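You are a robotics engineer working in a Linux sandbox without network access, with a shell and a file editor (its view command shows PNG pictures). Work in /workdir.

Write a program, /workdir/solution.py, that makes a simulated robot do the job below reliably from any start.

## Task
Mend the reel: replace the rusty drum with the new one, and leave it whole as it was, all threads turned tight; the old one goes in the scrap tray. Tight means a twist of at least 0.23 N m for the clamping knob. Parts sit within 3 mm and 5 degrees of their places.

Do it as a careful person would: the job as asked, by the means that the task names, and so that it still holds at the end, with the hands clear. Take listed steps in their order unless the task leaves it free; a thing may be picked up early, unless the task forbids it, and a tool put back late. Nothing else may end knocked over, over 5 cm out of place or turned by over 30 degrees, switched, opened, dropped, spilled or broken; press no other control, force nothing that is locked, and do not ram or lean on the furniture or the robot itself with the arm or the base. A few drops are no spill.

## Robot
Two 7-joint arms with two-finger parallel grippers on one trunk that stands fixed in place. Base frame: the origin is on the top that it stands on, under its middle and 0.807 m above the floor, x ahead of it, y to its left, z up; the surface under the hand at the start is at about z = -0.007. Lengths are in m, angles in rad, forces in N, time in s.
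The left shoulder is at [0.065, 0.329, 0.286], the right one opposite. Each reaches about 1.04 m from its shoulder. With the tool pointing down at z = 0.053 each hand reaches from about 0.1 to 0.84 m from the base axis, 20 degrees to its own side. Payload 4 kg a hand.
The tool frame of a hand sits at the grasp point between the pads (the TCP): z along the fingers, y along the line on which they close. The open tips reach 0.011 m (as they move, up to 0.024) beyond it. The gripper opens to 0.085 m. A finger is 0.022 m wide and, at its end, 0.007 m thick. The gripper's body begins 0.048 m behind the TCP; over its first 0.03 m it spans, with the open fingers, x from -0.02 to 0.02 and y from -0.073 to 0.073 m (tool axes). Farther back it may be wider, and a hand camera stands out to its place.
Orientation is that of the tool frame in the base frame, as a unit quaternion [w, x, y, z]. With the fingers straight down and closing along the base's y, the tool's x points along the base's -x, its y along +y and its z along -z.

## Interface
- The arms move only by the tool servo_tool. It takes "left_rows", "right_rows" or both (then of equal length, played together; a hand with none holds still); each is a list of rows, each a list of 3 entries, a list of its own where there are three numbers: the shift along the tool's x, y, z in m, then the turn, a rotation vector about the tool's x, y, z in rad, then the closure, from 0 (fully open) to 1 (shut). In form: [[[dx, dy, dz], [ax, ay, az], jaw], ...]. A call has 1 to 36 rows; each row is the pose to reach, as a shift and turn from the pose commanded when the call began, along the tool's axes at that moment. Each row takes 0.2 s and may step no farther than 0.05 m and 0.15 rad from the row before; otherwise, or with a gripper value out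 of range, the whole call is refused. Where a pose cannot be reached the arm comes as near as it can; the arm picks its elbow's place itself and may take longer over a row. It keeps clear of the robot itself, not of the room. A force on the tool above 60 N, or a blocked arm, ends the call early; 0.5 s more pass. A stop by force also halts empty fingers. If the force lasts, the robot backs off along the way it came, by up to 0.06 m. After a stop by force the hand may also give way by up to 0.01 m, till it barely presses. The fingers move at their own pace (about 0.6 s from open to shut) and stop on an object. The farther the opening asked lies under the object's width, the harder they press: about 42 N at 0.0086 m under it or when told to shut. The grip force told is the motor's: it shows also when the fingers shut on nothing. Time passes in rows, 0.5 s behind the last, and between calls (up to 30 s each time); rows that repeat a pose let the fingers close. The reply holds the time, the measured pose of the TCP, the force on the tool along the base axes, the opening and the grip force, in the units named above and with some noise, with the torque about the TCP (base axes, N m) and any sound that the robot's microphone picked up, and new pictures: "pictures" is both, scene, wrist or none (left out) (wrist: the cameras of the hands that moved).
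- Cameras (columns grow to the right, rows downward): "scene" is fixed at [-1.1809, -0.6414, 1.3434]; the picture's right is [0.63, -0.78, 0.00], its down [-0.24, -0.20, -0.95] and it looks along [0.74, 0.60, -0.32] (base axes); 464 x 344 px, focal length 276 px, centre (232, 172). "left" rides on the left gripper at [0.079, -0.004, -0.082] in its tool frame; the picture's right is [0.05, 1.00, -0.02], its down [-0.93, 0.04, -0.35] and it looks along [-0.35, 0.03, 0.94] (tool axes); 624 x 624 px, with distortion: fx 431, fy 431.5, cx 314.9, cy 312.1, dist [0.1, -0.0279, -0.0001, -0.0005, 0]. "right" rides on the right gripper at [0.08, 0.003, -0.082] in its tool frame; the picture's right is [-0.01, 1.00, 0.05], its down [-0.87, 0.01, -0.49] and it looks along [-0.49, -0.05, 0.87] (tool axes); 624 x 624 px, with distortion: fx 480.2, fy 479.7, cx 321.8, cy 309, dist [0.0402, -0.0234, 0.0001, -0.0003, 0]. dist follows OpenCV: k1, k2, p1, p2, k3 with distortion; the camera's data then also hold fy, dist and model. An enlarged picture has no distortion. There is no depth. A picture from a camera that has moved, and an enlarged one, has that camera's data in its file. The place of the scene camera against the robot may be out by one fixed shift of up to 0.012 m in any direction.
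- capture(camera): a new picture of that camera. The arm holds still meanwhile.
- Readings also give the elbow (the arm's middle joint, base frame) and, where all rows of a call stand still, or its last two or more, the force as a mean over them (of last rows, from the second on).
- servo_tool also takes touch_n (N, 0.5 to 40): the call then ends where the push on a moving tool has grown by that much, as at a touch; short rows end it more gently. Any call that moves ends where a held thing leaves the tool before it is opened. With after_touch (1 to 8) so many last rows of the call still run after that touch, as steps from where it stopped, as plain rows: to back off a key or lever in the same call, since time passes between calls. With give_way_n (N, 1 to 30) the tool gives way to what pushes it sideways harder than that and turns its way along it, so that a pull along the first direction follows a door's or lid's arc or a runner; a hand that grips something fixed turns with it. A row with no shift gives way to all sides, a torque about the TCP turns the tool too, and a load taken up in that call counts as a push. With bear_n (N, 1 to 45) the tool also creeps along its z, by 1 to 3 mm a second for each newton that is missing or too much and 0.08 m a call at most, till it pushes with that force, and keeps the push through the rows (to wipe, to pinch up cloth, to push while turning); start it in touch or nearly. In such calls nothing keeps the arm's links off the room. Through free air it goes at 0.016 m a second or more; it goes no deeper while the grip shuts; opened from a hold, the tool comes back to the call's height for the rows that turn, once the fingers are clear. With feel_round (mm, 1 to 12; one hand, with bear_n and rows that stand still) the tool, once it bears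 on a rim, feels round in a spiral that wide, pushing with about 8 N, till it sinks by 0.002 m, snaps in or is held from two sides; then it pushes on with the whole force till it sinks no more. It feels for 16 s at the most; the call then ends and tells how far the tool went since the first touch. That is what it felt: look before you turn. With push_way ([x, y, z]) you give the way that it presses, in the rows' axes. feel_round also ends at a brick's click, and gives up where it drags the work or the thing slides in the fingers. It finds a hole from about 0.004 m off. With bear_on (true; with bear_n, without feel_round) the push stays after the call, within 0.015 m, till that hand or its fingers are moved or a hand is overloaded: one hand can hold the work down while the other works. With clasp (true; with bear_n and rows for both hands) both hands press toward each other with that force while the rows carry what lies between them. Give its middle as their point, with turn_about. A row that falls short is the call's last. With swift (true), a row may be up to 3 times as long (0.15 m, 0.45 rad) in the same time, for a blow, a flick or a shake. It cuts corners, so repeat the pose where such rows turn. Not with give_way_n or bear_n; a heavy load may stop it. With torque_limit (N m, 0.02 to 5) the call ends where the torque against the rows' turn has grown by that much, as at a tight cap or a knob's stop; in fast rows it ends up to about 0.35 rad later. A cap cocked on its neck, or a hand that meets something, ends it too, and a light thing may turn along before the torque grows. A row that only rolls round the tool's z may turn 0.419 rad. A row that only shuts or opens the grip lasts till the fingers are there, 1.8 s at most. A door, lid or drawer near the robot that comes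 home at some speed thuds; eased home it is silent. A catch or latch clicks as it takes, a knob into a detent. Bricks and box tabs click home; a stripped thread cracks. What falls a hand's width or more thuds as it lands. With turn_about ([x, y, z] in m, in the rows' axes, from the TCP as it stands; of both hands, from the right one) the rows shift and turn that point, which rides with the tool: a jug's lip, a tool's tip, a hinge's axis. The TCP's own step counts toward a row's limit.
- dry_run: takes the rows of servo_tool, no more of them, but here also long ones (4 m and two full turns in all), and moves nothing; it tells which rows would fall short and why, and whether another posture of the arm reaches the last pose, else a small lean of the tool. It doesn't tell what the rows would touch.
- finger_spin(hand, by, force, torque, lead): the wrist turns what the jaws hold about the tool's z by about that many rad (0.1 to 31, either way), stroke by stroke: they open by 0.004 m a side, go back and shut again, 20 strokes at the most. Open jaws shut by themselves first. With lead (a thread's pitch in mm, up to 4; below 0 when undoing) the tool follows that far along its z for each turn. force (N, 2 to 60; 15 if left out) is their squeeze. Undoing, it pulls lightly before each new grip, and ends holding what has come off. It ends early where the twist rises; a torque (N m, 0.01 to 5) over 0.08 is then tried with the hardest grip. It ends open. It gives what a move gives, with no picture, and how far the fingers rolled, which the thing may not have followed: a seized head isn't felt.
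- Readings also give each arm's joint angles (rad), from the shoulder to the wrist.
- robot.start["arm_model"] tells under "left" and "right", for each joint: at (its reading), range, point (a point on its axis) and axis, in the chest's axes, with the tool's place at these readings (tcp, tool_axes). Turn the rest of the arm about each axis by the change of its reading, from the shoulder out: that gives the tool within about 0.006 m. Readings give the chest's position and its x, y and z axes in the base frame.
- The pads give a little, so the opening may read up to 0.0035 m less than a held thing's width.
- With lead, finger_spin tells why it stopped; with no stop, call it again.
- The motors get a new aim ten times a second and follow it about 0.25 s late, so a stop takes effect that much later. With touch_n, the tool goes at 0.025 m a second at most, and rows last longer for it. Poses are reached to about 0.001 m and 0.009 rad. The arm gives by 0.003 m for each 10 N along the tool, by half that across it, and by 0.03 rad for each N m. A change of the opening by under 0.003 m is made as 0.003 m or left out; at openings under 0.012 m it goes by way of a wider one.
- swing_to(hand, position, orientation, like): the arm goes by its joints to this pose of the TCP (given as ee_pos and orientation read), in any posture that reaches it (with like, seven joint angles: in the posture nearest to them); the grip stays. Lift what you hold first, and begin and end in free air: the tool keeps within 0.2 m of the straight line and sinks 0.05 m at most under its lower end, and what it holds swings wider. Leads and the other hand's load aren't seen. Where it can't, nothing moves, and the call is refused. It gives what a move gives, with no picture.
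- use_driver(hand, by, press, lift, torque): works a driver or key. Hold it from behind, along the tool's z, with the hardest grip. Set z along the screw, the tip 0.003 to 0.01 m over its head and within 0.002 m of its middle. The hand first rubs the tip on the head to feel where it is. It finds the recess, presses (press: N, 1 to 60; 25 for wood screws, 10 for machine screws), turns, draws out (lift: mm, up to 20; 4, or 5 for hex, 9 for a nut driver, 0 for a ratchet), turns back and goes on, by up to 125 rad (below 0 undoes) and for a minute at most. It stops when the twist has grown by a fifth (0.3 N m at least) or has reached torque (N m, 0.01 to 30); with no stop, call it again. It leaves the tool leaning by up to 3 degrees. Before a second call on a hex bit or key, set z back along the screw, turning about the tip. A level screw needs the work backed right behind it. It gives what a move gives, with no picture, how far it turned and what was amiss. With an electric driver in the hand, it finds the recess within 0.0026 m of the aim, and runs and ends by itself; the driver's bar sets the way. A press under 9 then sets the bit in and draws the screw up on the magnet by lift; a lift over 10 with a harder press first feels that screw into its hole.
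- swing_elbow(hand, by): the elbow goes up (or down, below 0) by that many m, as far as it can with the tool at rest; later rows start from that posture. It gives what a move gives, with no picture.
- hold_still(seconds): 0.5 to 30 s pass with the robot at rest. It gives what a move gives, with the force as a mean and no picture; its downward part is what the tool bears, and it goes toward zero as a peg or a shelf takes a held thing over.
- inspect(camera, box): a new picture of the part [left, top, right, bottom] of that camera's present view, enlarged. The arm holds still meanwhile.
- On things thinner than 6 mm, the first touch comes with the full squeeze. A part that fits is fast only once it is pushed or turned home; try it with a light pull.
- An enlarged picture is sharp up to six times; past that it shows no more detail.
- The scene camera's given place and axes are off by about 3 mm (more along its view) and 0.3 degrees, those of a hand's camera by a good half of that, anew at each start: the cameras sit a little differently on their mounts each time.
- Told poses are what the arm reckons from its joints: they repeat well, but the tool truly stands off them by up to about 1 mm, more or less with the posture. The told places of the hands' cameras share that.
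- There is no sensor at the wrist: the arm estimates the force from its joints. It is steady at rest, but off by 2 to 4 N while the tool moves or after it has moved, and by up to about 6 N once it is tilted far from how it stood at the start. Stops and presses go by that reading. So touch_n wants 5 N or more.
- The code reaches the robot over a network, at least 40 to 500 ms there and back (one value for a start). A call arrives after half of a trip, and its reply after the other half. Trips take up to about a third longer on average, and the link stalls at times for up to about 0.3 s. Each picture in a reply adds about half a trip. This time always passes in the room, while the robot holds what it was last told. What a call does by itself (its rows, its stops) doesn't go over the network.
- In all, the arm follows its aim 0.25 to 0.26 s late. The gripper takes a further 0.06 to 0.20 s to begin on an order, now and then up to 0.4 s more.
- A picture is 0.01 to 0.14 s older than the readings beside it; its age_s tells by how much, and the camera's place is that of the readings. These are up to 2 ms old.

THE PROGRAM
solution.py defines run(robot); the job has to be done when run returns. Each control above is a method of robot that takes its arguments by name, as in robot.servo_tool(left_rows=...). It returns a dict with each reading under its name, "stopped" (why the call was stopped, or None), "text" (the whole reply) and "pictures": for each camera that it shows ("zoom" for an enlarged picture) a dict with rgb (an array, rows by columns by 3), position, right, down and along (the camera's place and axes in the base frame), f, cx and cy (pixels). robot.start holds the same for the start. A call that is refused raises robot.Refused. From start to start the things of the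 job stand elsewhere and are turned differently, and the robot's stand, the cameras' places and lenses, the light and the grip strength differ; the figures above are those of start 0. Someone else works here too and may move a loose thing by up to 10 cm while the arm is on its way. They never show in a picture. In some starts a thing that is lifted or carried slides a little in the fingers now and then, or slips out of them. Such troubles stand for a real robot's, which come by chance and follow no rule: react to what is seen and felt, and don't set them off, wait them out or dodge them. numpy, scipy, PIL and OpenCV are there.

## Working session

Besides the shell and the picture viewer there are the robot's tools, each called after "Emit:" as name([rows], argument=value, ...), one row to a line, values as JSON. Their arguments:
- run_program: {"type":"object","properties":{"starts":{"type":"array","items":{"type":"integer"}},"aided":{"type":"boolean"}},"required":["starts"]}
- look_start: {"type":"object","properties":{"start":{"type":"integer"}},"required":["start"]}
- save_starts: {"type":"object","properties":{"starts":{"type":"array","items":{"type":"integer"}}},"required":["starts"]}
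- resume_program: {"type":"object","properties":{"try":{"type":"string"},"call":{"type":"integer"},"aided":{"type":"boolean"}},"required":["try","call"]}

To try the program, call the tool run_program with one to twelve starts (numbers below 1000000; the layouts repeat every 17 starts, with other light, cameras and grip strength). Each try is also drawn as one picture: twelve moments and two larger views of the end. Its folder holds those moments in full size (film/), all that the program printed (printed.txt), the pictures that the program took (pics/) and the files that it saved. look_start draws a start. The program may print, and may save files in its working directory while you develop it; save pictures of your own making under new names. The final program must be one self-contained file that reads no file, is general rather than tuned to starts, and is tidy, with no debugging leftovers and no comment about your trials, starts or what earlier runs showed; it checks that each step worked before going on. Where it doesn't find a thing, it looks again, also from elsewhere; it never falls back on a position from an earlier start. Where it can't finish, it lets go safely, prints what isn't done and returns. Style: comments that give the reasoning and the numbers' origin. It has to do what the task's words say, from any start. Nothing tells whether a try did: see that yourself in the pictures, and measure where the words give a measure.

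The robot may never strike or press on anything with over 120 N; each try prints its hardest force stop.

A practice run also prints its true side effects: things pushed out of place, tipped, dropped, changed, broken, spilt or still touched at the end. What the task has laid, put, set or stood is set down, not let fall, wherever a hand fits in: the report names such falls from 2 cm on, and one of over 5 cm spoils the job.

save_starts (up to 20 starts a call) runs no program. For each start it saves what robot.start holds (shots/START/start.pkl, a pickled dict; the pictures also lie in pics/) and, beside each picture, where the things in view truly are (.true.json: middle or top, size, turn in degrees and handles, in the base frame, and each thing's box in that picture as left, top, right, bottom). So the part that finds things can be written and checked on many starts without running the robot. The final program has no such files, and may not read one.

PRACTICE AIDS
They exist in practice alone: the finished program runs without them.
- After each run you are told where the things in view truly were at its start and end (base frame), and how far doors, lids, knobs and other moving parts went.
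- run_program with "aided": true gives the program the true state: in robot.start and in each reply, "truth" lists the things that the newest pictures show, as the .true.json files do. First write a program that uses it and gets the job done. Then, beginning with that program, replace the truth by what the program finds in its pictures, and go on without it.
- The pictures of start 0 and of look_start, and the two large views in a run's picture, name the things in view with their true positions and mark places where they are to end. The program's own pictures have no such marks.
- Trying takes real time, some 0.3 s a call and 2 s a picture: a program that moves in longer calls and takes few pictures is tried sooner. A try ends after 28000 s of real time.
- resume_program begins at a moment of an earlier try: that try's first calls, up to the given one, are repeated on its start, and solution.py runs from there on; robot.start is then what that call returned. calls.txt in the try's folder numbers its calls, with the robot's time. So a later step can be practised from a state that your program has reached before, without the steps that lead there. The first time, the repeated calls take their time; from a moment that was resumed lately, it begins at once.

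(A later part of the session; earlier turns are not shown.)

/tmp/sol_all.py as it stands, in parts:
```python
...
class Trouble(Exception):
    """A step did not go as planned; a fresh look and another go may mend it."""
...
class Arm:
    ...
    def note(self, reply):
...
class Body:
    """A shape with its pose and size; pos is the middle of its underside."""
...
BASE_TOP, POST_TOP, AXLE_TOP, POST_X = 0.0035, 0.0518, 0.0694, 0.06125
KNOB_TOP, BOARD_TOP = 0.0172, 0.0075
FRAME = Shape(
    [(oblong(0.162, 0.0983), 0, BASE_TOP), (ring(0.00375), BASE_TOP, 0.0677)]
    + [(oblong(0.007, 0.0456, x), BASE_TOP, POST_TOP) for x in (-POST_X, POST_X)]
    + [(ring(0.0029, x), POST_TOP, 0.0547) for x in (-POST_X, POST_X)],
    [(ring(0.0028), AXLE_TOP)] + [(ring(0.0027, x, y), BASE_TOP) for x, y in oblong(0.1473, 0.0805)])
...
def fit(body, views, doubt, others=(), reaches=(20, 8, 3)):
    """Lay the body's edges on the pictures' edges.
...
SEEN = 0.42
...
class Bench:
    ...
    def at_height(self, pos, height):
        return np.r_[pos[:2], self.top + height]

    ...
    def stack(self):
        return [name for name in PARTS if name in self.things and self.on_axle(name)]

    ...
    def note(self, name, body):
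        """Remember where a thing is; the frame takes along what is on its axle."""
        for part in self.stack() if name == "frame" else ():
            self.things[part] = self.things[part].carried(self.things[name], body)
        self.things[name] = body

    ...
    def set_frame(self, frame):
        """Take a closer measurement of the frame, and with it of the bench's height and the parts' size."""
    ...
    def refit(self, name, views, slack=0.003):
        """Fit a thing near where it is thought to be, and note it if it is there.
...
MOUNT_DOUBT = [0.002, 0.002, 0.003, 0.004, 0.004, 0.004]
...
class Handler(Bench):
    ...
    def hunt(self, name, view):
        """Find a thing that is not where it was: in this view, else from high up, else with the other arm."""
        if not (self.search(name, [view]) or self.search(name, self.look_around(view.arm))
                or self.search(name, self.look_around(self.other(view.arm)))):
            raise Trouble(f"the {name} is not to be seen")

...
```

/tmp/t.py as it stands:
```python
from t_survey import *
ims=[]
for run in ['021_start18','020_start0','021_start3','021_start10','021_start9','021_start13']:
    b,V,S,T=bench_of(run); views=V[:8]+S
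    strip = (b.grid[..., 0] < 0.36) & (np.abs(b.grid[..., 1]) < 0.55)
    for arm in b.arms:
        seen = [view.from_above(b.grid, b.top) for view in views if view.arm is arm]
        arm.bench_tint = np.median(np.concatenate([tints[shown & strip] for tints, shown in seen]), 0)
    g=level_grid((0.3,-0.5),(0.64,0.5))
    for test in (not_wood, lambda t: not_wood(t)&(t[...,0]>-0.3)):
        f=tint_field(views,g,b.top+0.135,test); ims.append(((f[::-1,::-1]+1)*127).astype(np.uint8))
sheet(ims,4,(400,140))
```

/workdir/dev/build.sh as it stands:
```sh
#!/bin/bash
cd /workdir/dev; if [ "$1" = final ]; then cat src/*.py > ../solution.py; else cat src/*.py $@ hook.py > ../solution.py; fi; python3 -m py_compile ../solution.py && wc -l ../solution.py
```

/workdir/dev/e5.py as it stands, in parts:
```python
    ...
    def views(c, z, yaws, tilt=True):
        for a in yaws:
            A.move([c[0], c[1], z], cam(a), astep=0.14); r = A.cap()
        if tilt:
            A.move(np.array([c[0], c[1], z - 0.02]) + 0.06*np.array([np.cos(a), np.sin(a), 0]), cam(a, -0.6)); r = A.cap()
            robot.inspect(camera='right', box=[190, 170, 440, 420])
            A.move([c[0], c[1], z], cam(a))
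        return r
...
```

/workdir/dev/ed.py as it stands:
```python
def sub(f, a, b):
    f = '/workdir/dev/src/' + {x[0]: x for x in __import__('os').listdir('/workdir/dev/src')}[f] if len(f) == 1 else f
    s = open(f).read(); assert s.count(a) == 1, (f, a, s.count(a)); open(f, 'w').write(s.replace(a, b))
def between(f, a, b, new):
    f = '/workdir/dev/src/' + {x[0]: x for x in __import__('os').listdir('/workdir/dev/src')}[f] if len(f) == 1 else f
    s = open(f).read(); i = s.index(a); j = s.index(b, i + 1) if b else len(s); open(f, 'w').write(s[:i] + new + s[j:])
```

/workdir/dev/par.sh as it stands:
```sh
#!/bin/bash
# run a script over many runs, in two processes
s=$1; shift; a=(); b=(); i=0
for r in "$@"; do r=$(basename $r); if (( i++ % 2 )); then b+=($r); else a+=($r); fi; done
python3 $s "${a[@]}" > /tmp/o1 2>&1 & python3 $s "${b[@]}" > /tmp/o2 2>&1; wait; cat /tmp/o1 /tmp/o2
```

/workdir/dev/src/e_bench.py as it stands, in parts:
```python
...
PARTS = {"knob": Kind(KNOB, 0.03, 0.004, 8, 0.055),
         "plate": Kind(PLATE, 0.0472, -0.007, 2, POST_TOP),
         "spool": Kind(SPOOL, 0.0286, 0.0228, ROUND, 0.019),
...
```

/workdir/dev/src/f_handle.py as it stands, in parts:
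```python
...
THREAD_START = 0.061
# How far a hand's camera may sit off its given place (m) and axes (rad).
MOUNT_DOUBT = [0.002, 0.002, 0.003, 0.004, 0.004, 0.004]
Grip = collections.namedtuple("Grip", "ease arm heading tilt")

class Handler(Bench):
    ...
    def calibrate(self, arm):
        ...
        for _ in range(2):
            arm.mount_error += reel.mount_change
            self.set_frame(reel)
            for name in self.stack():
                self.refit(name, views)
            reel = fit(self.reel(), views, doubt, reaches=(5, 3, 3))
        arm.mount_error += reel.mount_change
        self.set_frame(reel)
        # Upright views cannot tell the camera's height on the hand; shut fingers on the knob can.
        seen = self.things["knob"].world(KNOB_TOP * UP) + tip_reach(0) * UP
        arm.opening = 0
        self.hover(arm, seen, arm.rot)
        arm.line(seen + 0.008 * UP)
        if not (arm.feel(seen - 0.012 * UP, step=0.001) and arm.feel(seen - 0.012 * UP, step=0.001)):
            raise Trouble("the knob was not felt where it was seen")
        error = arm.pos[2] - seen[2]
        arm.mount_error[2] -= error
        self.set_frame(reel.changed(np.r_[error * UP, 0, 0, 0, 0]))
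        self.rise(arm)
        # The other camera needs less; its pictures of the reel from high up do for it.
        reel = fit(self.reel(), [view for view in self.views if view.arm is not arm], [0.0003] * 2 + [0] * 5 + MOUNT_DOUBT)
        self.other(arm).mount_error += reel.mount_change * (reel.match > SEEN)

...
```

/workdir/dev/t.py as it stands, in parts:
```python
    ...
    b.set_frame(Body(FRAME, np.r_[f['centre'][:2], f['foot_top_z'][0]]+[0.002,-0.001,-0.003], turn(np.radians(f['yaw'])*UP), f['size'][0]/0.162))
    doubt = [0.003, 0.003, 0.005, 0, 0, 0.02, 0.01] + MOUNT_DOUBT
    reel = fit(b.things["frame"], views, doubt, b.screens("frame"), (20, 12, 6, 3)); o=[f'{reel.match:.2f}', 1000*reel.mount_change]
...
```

View /tmp/m.png

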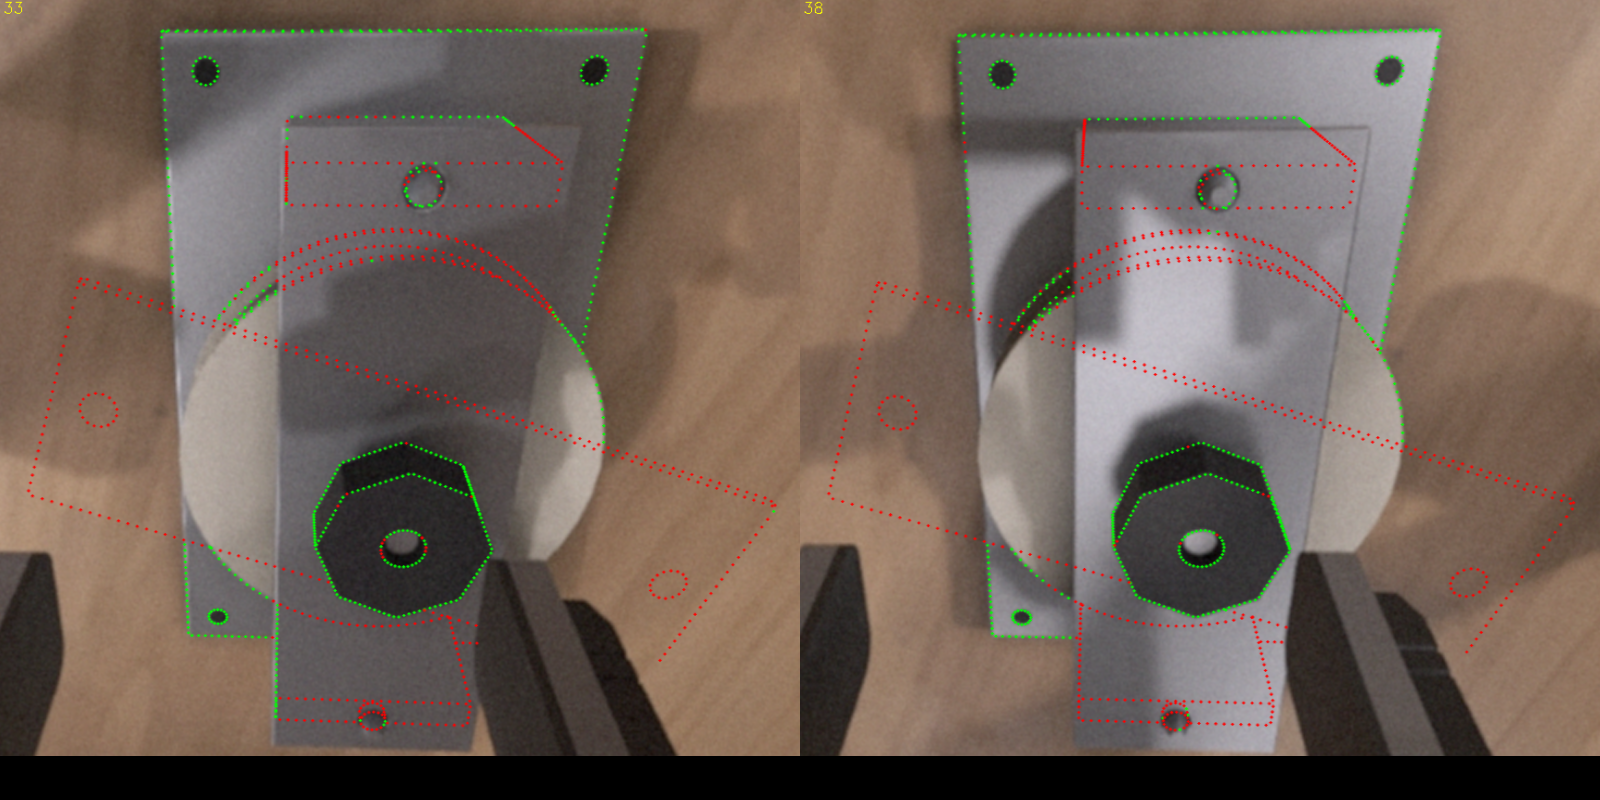

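```bash
cd /workdir/dev && python3 - <<'E'
from ed import *
between('e', '        stack = {name: self.things["frame"].local', '    def find_riser', '''        stack, growth = self.stack(), frame.scale / self.scale
        self.top, self.scale = frame.pos[2], frame.scale
        self.note("frame", Body(FRAME, frame.pos, frame.rot, frame.scale))
        for name, body in self.things.items():
            if name in stack:
                body.pos, body.scale = frame.pos + growth * (body.pos - frame.pos), self.scale
            elif name == "new drum":
                body.pos, body.rot, body.scale = self.at_height(body.pos, BOARD_TOP), np.eye(3), self.scale

''')
E
sed -i '$d' t.py; ./par.sh t.py ../runs/02[012]_*
```

```text
start0 4 0.72 [ 0.8 -1.1  0.9 -1.   0.2  0.6] 0.69 [ 1.3 -1.5 -0.1 -2.3 -0.3  0.3] [ 0.1  0.1 54.6]0.00 [-0.1  0.2 51.9]0.00 [ 0.2  0.  18.9]0.00 4s
start10 4 0.76 [ 0.1 -2.1  0.4 -1.2 -0.5  1. ] 0.80 [ 0.1 -1.7  0.3 -0.8  0.   3.9] [ 0.1  0.1 55.7]0.00 [-0.   0.2 52.1]0.00 [ 0.   0.1 18.9]0.00 4s
start12 4 0.75 [ 0.1  2.4  0.   2.1 -1.1 -1.1] 0.78 [ 0.5  1.4  0.3 -1.5 -2.5 -2.2] [ 0.1  0.2 55.8]0.00 [-0.   0.2 52.3]0.00 [ 0.1  0.2 19.2]0.00 4s
start16 4 0.74 [ 1.9 -2.6  0.4 -2.3 -1.6  0.9] 0.74 [ 1.6 -2.6 -3.3 -2.7 -0.3  2.4] [ 0.   0.  55.7]0.00 [-0.1  0.1 52. ]0.00 [-0.   0.1 19. ]0.00 4s
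start19 4 0.84 [ 0.4  0.3 -0.9 -0.1 -2.  -0.6] 0.79 [-0.5  0.3 -0.6  0.1 -0.2  0. ] [ 0.1 -0.1 55.4]0.00 [-0.1 -0.  51.9]0.00 [ 0.  0. 19.]0.00 4s
start4 4 0.80 [ 1.3 -0.4  1.8  0.6  0.6  0. ] 0.78 [ 1.3 -0.3  4.9  1.   0.5 -0.2] [ 0.   0.1 54.9]0.00 [-0.1  0.2 52.2]0.00 [ 0.   0.1 19. ]0.00 4s
start6 4 0.79 [ 0.6  0.7 -0.7 -0.8 -2.3 -0.4] 0.80 [ 0.1  1.  -5.3 -0.1 -1.   0.3] [-0.2 -0.1 56.8]0.00 [-0.2  0.1 52. ]0.00 [-0.1 -0.1 18.9]0.00 4s
start0 4 0.73 [ 1.5 -1.9  1.5 -2.5 -3.2 -2.8] 0.70 [ 1.1 -1.5  2.8 -1.6 -2.  -0.8] [ 0.1  0.1 54.3]0.00 [-0.   0.  51.8]0.00 [ 0.1  0.  18.7]0.00 4s
start14 4 0.77 [ 1.8  0.9  0.9 -0.2  0.5 -0.4] 0.71 [ 2.1  0.2  5.7 -3.  -1.2  0.1] [ 0. -0. 57.]0.00 [-0.1  0.1 52.2]0.00 [ 0.   0.1 19.1]0.00 4s
start11 3 0.81 [-0.3  0.3  1.3 -3.  -3.5 -0. ] 0.79 [-0.3  0.1  5.1 -3.5 -4.4 -0. ] [ 0.  -0.  54.9]0.00 [-0.1  0.1 52.1]0.00 [-0.  -0.  19.1]0.00 3s
start13 4 0.85 [ 0.4 -0.6 -0.1 -0.2  1.9  0.4] 0.84 [ 0.8 -0.1  0.5  1.1  2.5  2.2] [-0.3  0.  55.7]0.00 [-0.2  0.1 52.1]0.00 [-0.2  0.1 18.9]0.00 4s
start18 4 0.77 [-0.3 -0.3 -1.4 -0.2  1.7 -0.7] 0.78 [-0.2 -0.4 -6.5 -0.2  2.4 -3.1] [-0.   0.1 55.6]0.00 [-0.   0.  52.2]0.00 [-0.   0.1 19.1]0.00 4s
start3 3 0.85 [ 2.   0.7 -1.3 -2.8 -0.3 -0.8] 0.76 [ 2.3  0.9 -2.6 -1.4 -1.2 -1.7] [-0.   0.  54.8]0.00 [-0.  -0.1 52.1]0.00 [-0.   0.1 19. ]0.00 3s
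start5 4 0.76 [-0.2 -0.3  0.3  0.6 -1.8 -0.4] 0.76 [-0.5 -1.3 -2.4 -3.7 -1.5 -1.8] [-0.   0.2 54.9]0.00 [-0.2  0.2 52.1]0.00 [-0.1  0.1 19. ]0.00 4s
start9 4 0.80 [ 1.2 -0.5  1.9 -4.1 -1.8 -0.1] 0.76 [ 1.6 -0.1  7.5 -1.8 -2.5 -2.3] [-0.  -0.  56.1]0.00 [-0.1  0.1 52.2]0.00 [-0.  -0.1 19. ]0.00 4s
```

```bash
cd /workdir/dev && python3 - <<'E'
from ed import *
between('f', '        doubt = [0.003, 0.003, 0.005, 0, 0, 0.02, 0.01]', '        # Upright views', '''        for reaches in ((24, 12, 6, 3), (4, 3)):
            reel = fit(self.reel(), views, [0.003, 0.003, 0.005, 0, 0, 0.02, 0.01, 0.002, 0.002, 0] + [0.003] * 3,
                       reaches=reaches)
            if reel.match < SEEN:
                self.hunt("frame", views[-1])
                raise Trouble("the frame was not where it had been")
            arm.mount_error += reel.mount_change
            self.set_frame(reel)
            self.refit("knob", views)
''')
between('f', '# How far a hand', 'Grip = coll', '')
sub('f', '[0.0003] * 2 + [0] * 5 + MOUNT_DOUBT)', '\n                   [0.0003] * 2 + [0] * 5 + [0.002] * 3 + [0.003] * 3)')
sub('f', 'if view.arm is not arm], \n', 'if view.arm is not arm],\n')
sub('e', '-0.007, 2, POST_TOP)', '-0.007, 2, 0.052)')
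E
./build.sh
```

```text
1345 ../solution.py
```

Emit:
run_program(starts=[0], aided=true)

```text
start 0: the program ran to its end; ended at 739 s after 435 calls; force stops 0; side effects: none; picture: runs/023_start0/film.png
truly, at the start (base frame, m): reel frame middle [0.186, 0.057, 0.029], turned -72.0 degrees; new drum middle [0.205, -0.121, 0.009], turned 140.0 degrees; strap spool middle [0.186, 0.057, 0.03], turned -72.0 degrees; side plate middle [0.186, 0.057, 0.048], turned -72.0 degrees; reel scrap top [0.251, 0.337, -0.003], turned -113.0 degrees; reel leaflet middle [0.529, 0.03, 0.261], turned -90.0 degrees; leaflet riser middle [0.511, 0.031, 0.061], turned -90.0 degrees; punch lever middle [0.599, 0.463, 0.273], turned to -0.0 degrees (shut 0.0, open 60.0); reel parts board middle [0.253, -0.233, 0.002], turned -89.0 degrees; punch pins middle [0.609, 0.463, 0.068], slid to -0.0 (shut 0.0, open 0.015); punch waste drawer middle [0.505, 0.464, 0.005], slid to 0.0 (shut 0.0, open 0.117); scrap tray middle [0.251, 0.337, 0.008], turned -113.0 degrees; heavy hole punch middle [0.541, 0.463, 0.044], turned -90.0 degrees; label roll lid middle [0.609, -0.342, 0.092], turned to -0.0 degrees (shut 0.0, open 100.0); postage label printer middle [0.562, -0.342, 0.04], turned -90.0 degrees
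truly, at the end (base frame, m): reel frame middle [0.181, 0.044, 0.029], turned -63.0 degrees; strap spool middle [0.181, 0.044, 0.03], turned -62.0 degrees; side plate middle [0.182, 0.045, 0.048], turned -63.0 degrees; clamping knob middle [0.181, 0.044, 0.067], turned -86.0 degrees; rusty drum middle [0.254, 0.341, 0.005], turned -70.0 degrees; reel scrap top [0.252, 0.338, -0.003], turned -113.0 degrees; scrap tray middle [0.252, 0.338, 0.008], turned -113.0 degrees; sticky tape middle [-0.03, 0.268, 0.002], turned -92.0 degrees; top left bench drawer middle [0.181, 0.351, -0.154], slid to 0.0 (shut 0.0, open 0.45); receipt pad middle [0.21, -0.57, -0.004], turned 93.0 degrees; alkaline battery middle [0.011, -0.121, 0.0], turned -118.0 degrees; calculator one key middle [0.201, -0.707, 0.01], slid to -0.0 (shut 0.0, open 0.002); calculator four key middle [0.23, -0.706, 0.013], slid to -0.0 (shut 0.0, open 0.002); calculator clear key middle [0.172, -0.709, 0.007], slid to -0.0 (shut 0.0, open 0.002); calculator seven key middle [0.259, -0.704, 0.016], slid to -0.0 (shut 0.0, open 0.002); leaflet riser middle [0.52, 0.031, 0.061], turned -91.0 degrees
truly, parts that move: punch lever turns from 0 (shut) to 60 (open) degrees: -0 at the start, -0 to -0 on the way, -0 at the end; punch pins slides from 0 (shut) to 15 (open) mm: -0 at the start, -0 to -0 on the way, -0 at the end; punch waste drawer slides from 0 (shut) to 117 (open) mm: 0 at the start, 0 to 0 on the way, 0 at the end; label roll lid turns from 0 (shut) to 100 (open) degrees: -0 at the start, -0 to -0 on the way, -0 at the end; top left bench drawer slides from 0 (shut) to 450 (open) mm: 0 at the start, 0 to 0 on the way, 0 at the end; postage label printer print button slides from 0 (shut) to 2 (open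) mm: -0 at the start, -0 to -0 on the way, -0 at the end; postal scale tare button slides from 0 (shut) to 2 (open) mm: -0 at the start, -0 to -0 on the way, -0 at the end; calculator one key slides from 0 (shut) to 2 (open) mm: -0 at the start, -0 to -0 on the way, -0 at the end
se, trunk or arm so far: 68 N']
the knob stopped 2 mm over its place; trying again
  [406] ['hardest press of base, trunk or arm so far: 68 N']
  [407] ['hardest press of base, trunk or arm so far: 68 N']
  [409] ['hardest press of base, trunk or arm so far: 68 N']
  [410] ['hardest press of base, trunk or arm so far: 68 N']
  [411] ['hardest press of base, trunk or arm so far: 68 N']
  [412] ['hardest press of base, trunk or arm so far: 68 N']
  [413] ['hardest press of base, trunk or arm so far: 68 N']
  [414] ['hardest press of base, trunk or arm so far: 68 N']
the knob stopped 2 mm over its place; trying again
  [416] ['hardest press of base, trunk or arm so far: 68 N']
  [417] ['hardest press of base, trunk or arm so far: 68 N']
  [419] ['hardest press of base, trunk or arm so far: 68 N']
  [420] ['hardest press of base, trunk or arm so far: 68 N']
  [421] ['hardest press of base, trunk or arm so far: 68 N']
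  [422] ['hardest press of base, trunk or arm so far: 68 N']
  [423] ['hardest press of base, trunk or arm so far: 68 N']
  [424] ['hardest press of base, trunk or arm so far: 68 N']
  [426] ['hardest press of base, trunk or arm so far: 68 N']
  [427] ['hardest press of base, trunk or arm so far: 68 N']
  [429] ['hardest press of base, trunk or arm so far: 68 N']
  [430] ['hardest press of base, trunk or arm so far: 68 N']
  [431] ['hardest press of base, trunk or arm so far: 68 N']
  [433] ['hardest press of base, trunk or arm so far: 68 N']
  [434] ['the left upper arm leant on something, up to 35 N', 'hardest press of base, trunk or arm so far: 68 N']
  [435] ['the left upper arm leant on something, up to 72 N', 'hardest press of base, trunk or arm so far: 72 N', 'stopped in row 3 (left hand): the arm was blocked (upper arm on something outside); the commanded pose is now the measured one']
Traceback (most recent call last):
  File "solution.py", line 1304, in run
    try: _run(LOG)
         ~~~~^^^^^
  File "solution.py", line 1275, in run
    job.screw()
    ~~~~~~~~~^^
  File "solution.py", line 1248, in screw
    least, heading, greatest = self.take_hold()
                               ~~~~~~~~~~~~~~^^
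  File "solution.py", line 1327, in g
    r = f(self, *a, **k); after(self, before, r, _time.process_time() - t0, *a, **k); return r
  File "solution.py", line 1204, in take_hold
    raise Trouble("the fingers did not come down on the frame's base")
<run_path>.Trouble: the fingers did not come down on the frame's base

calls 435 pictures 63
```

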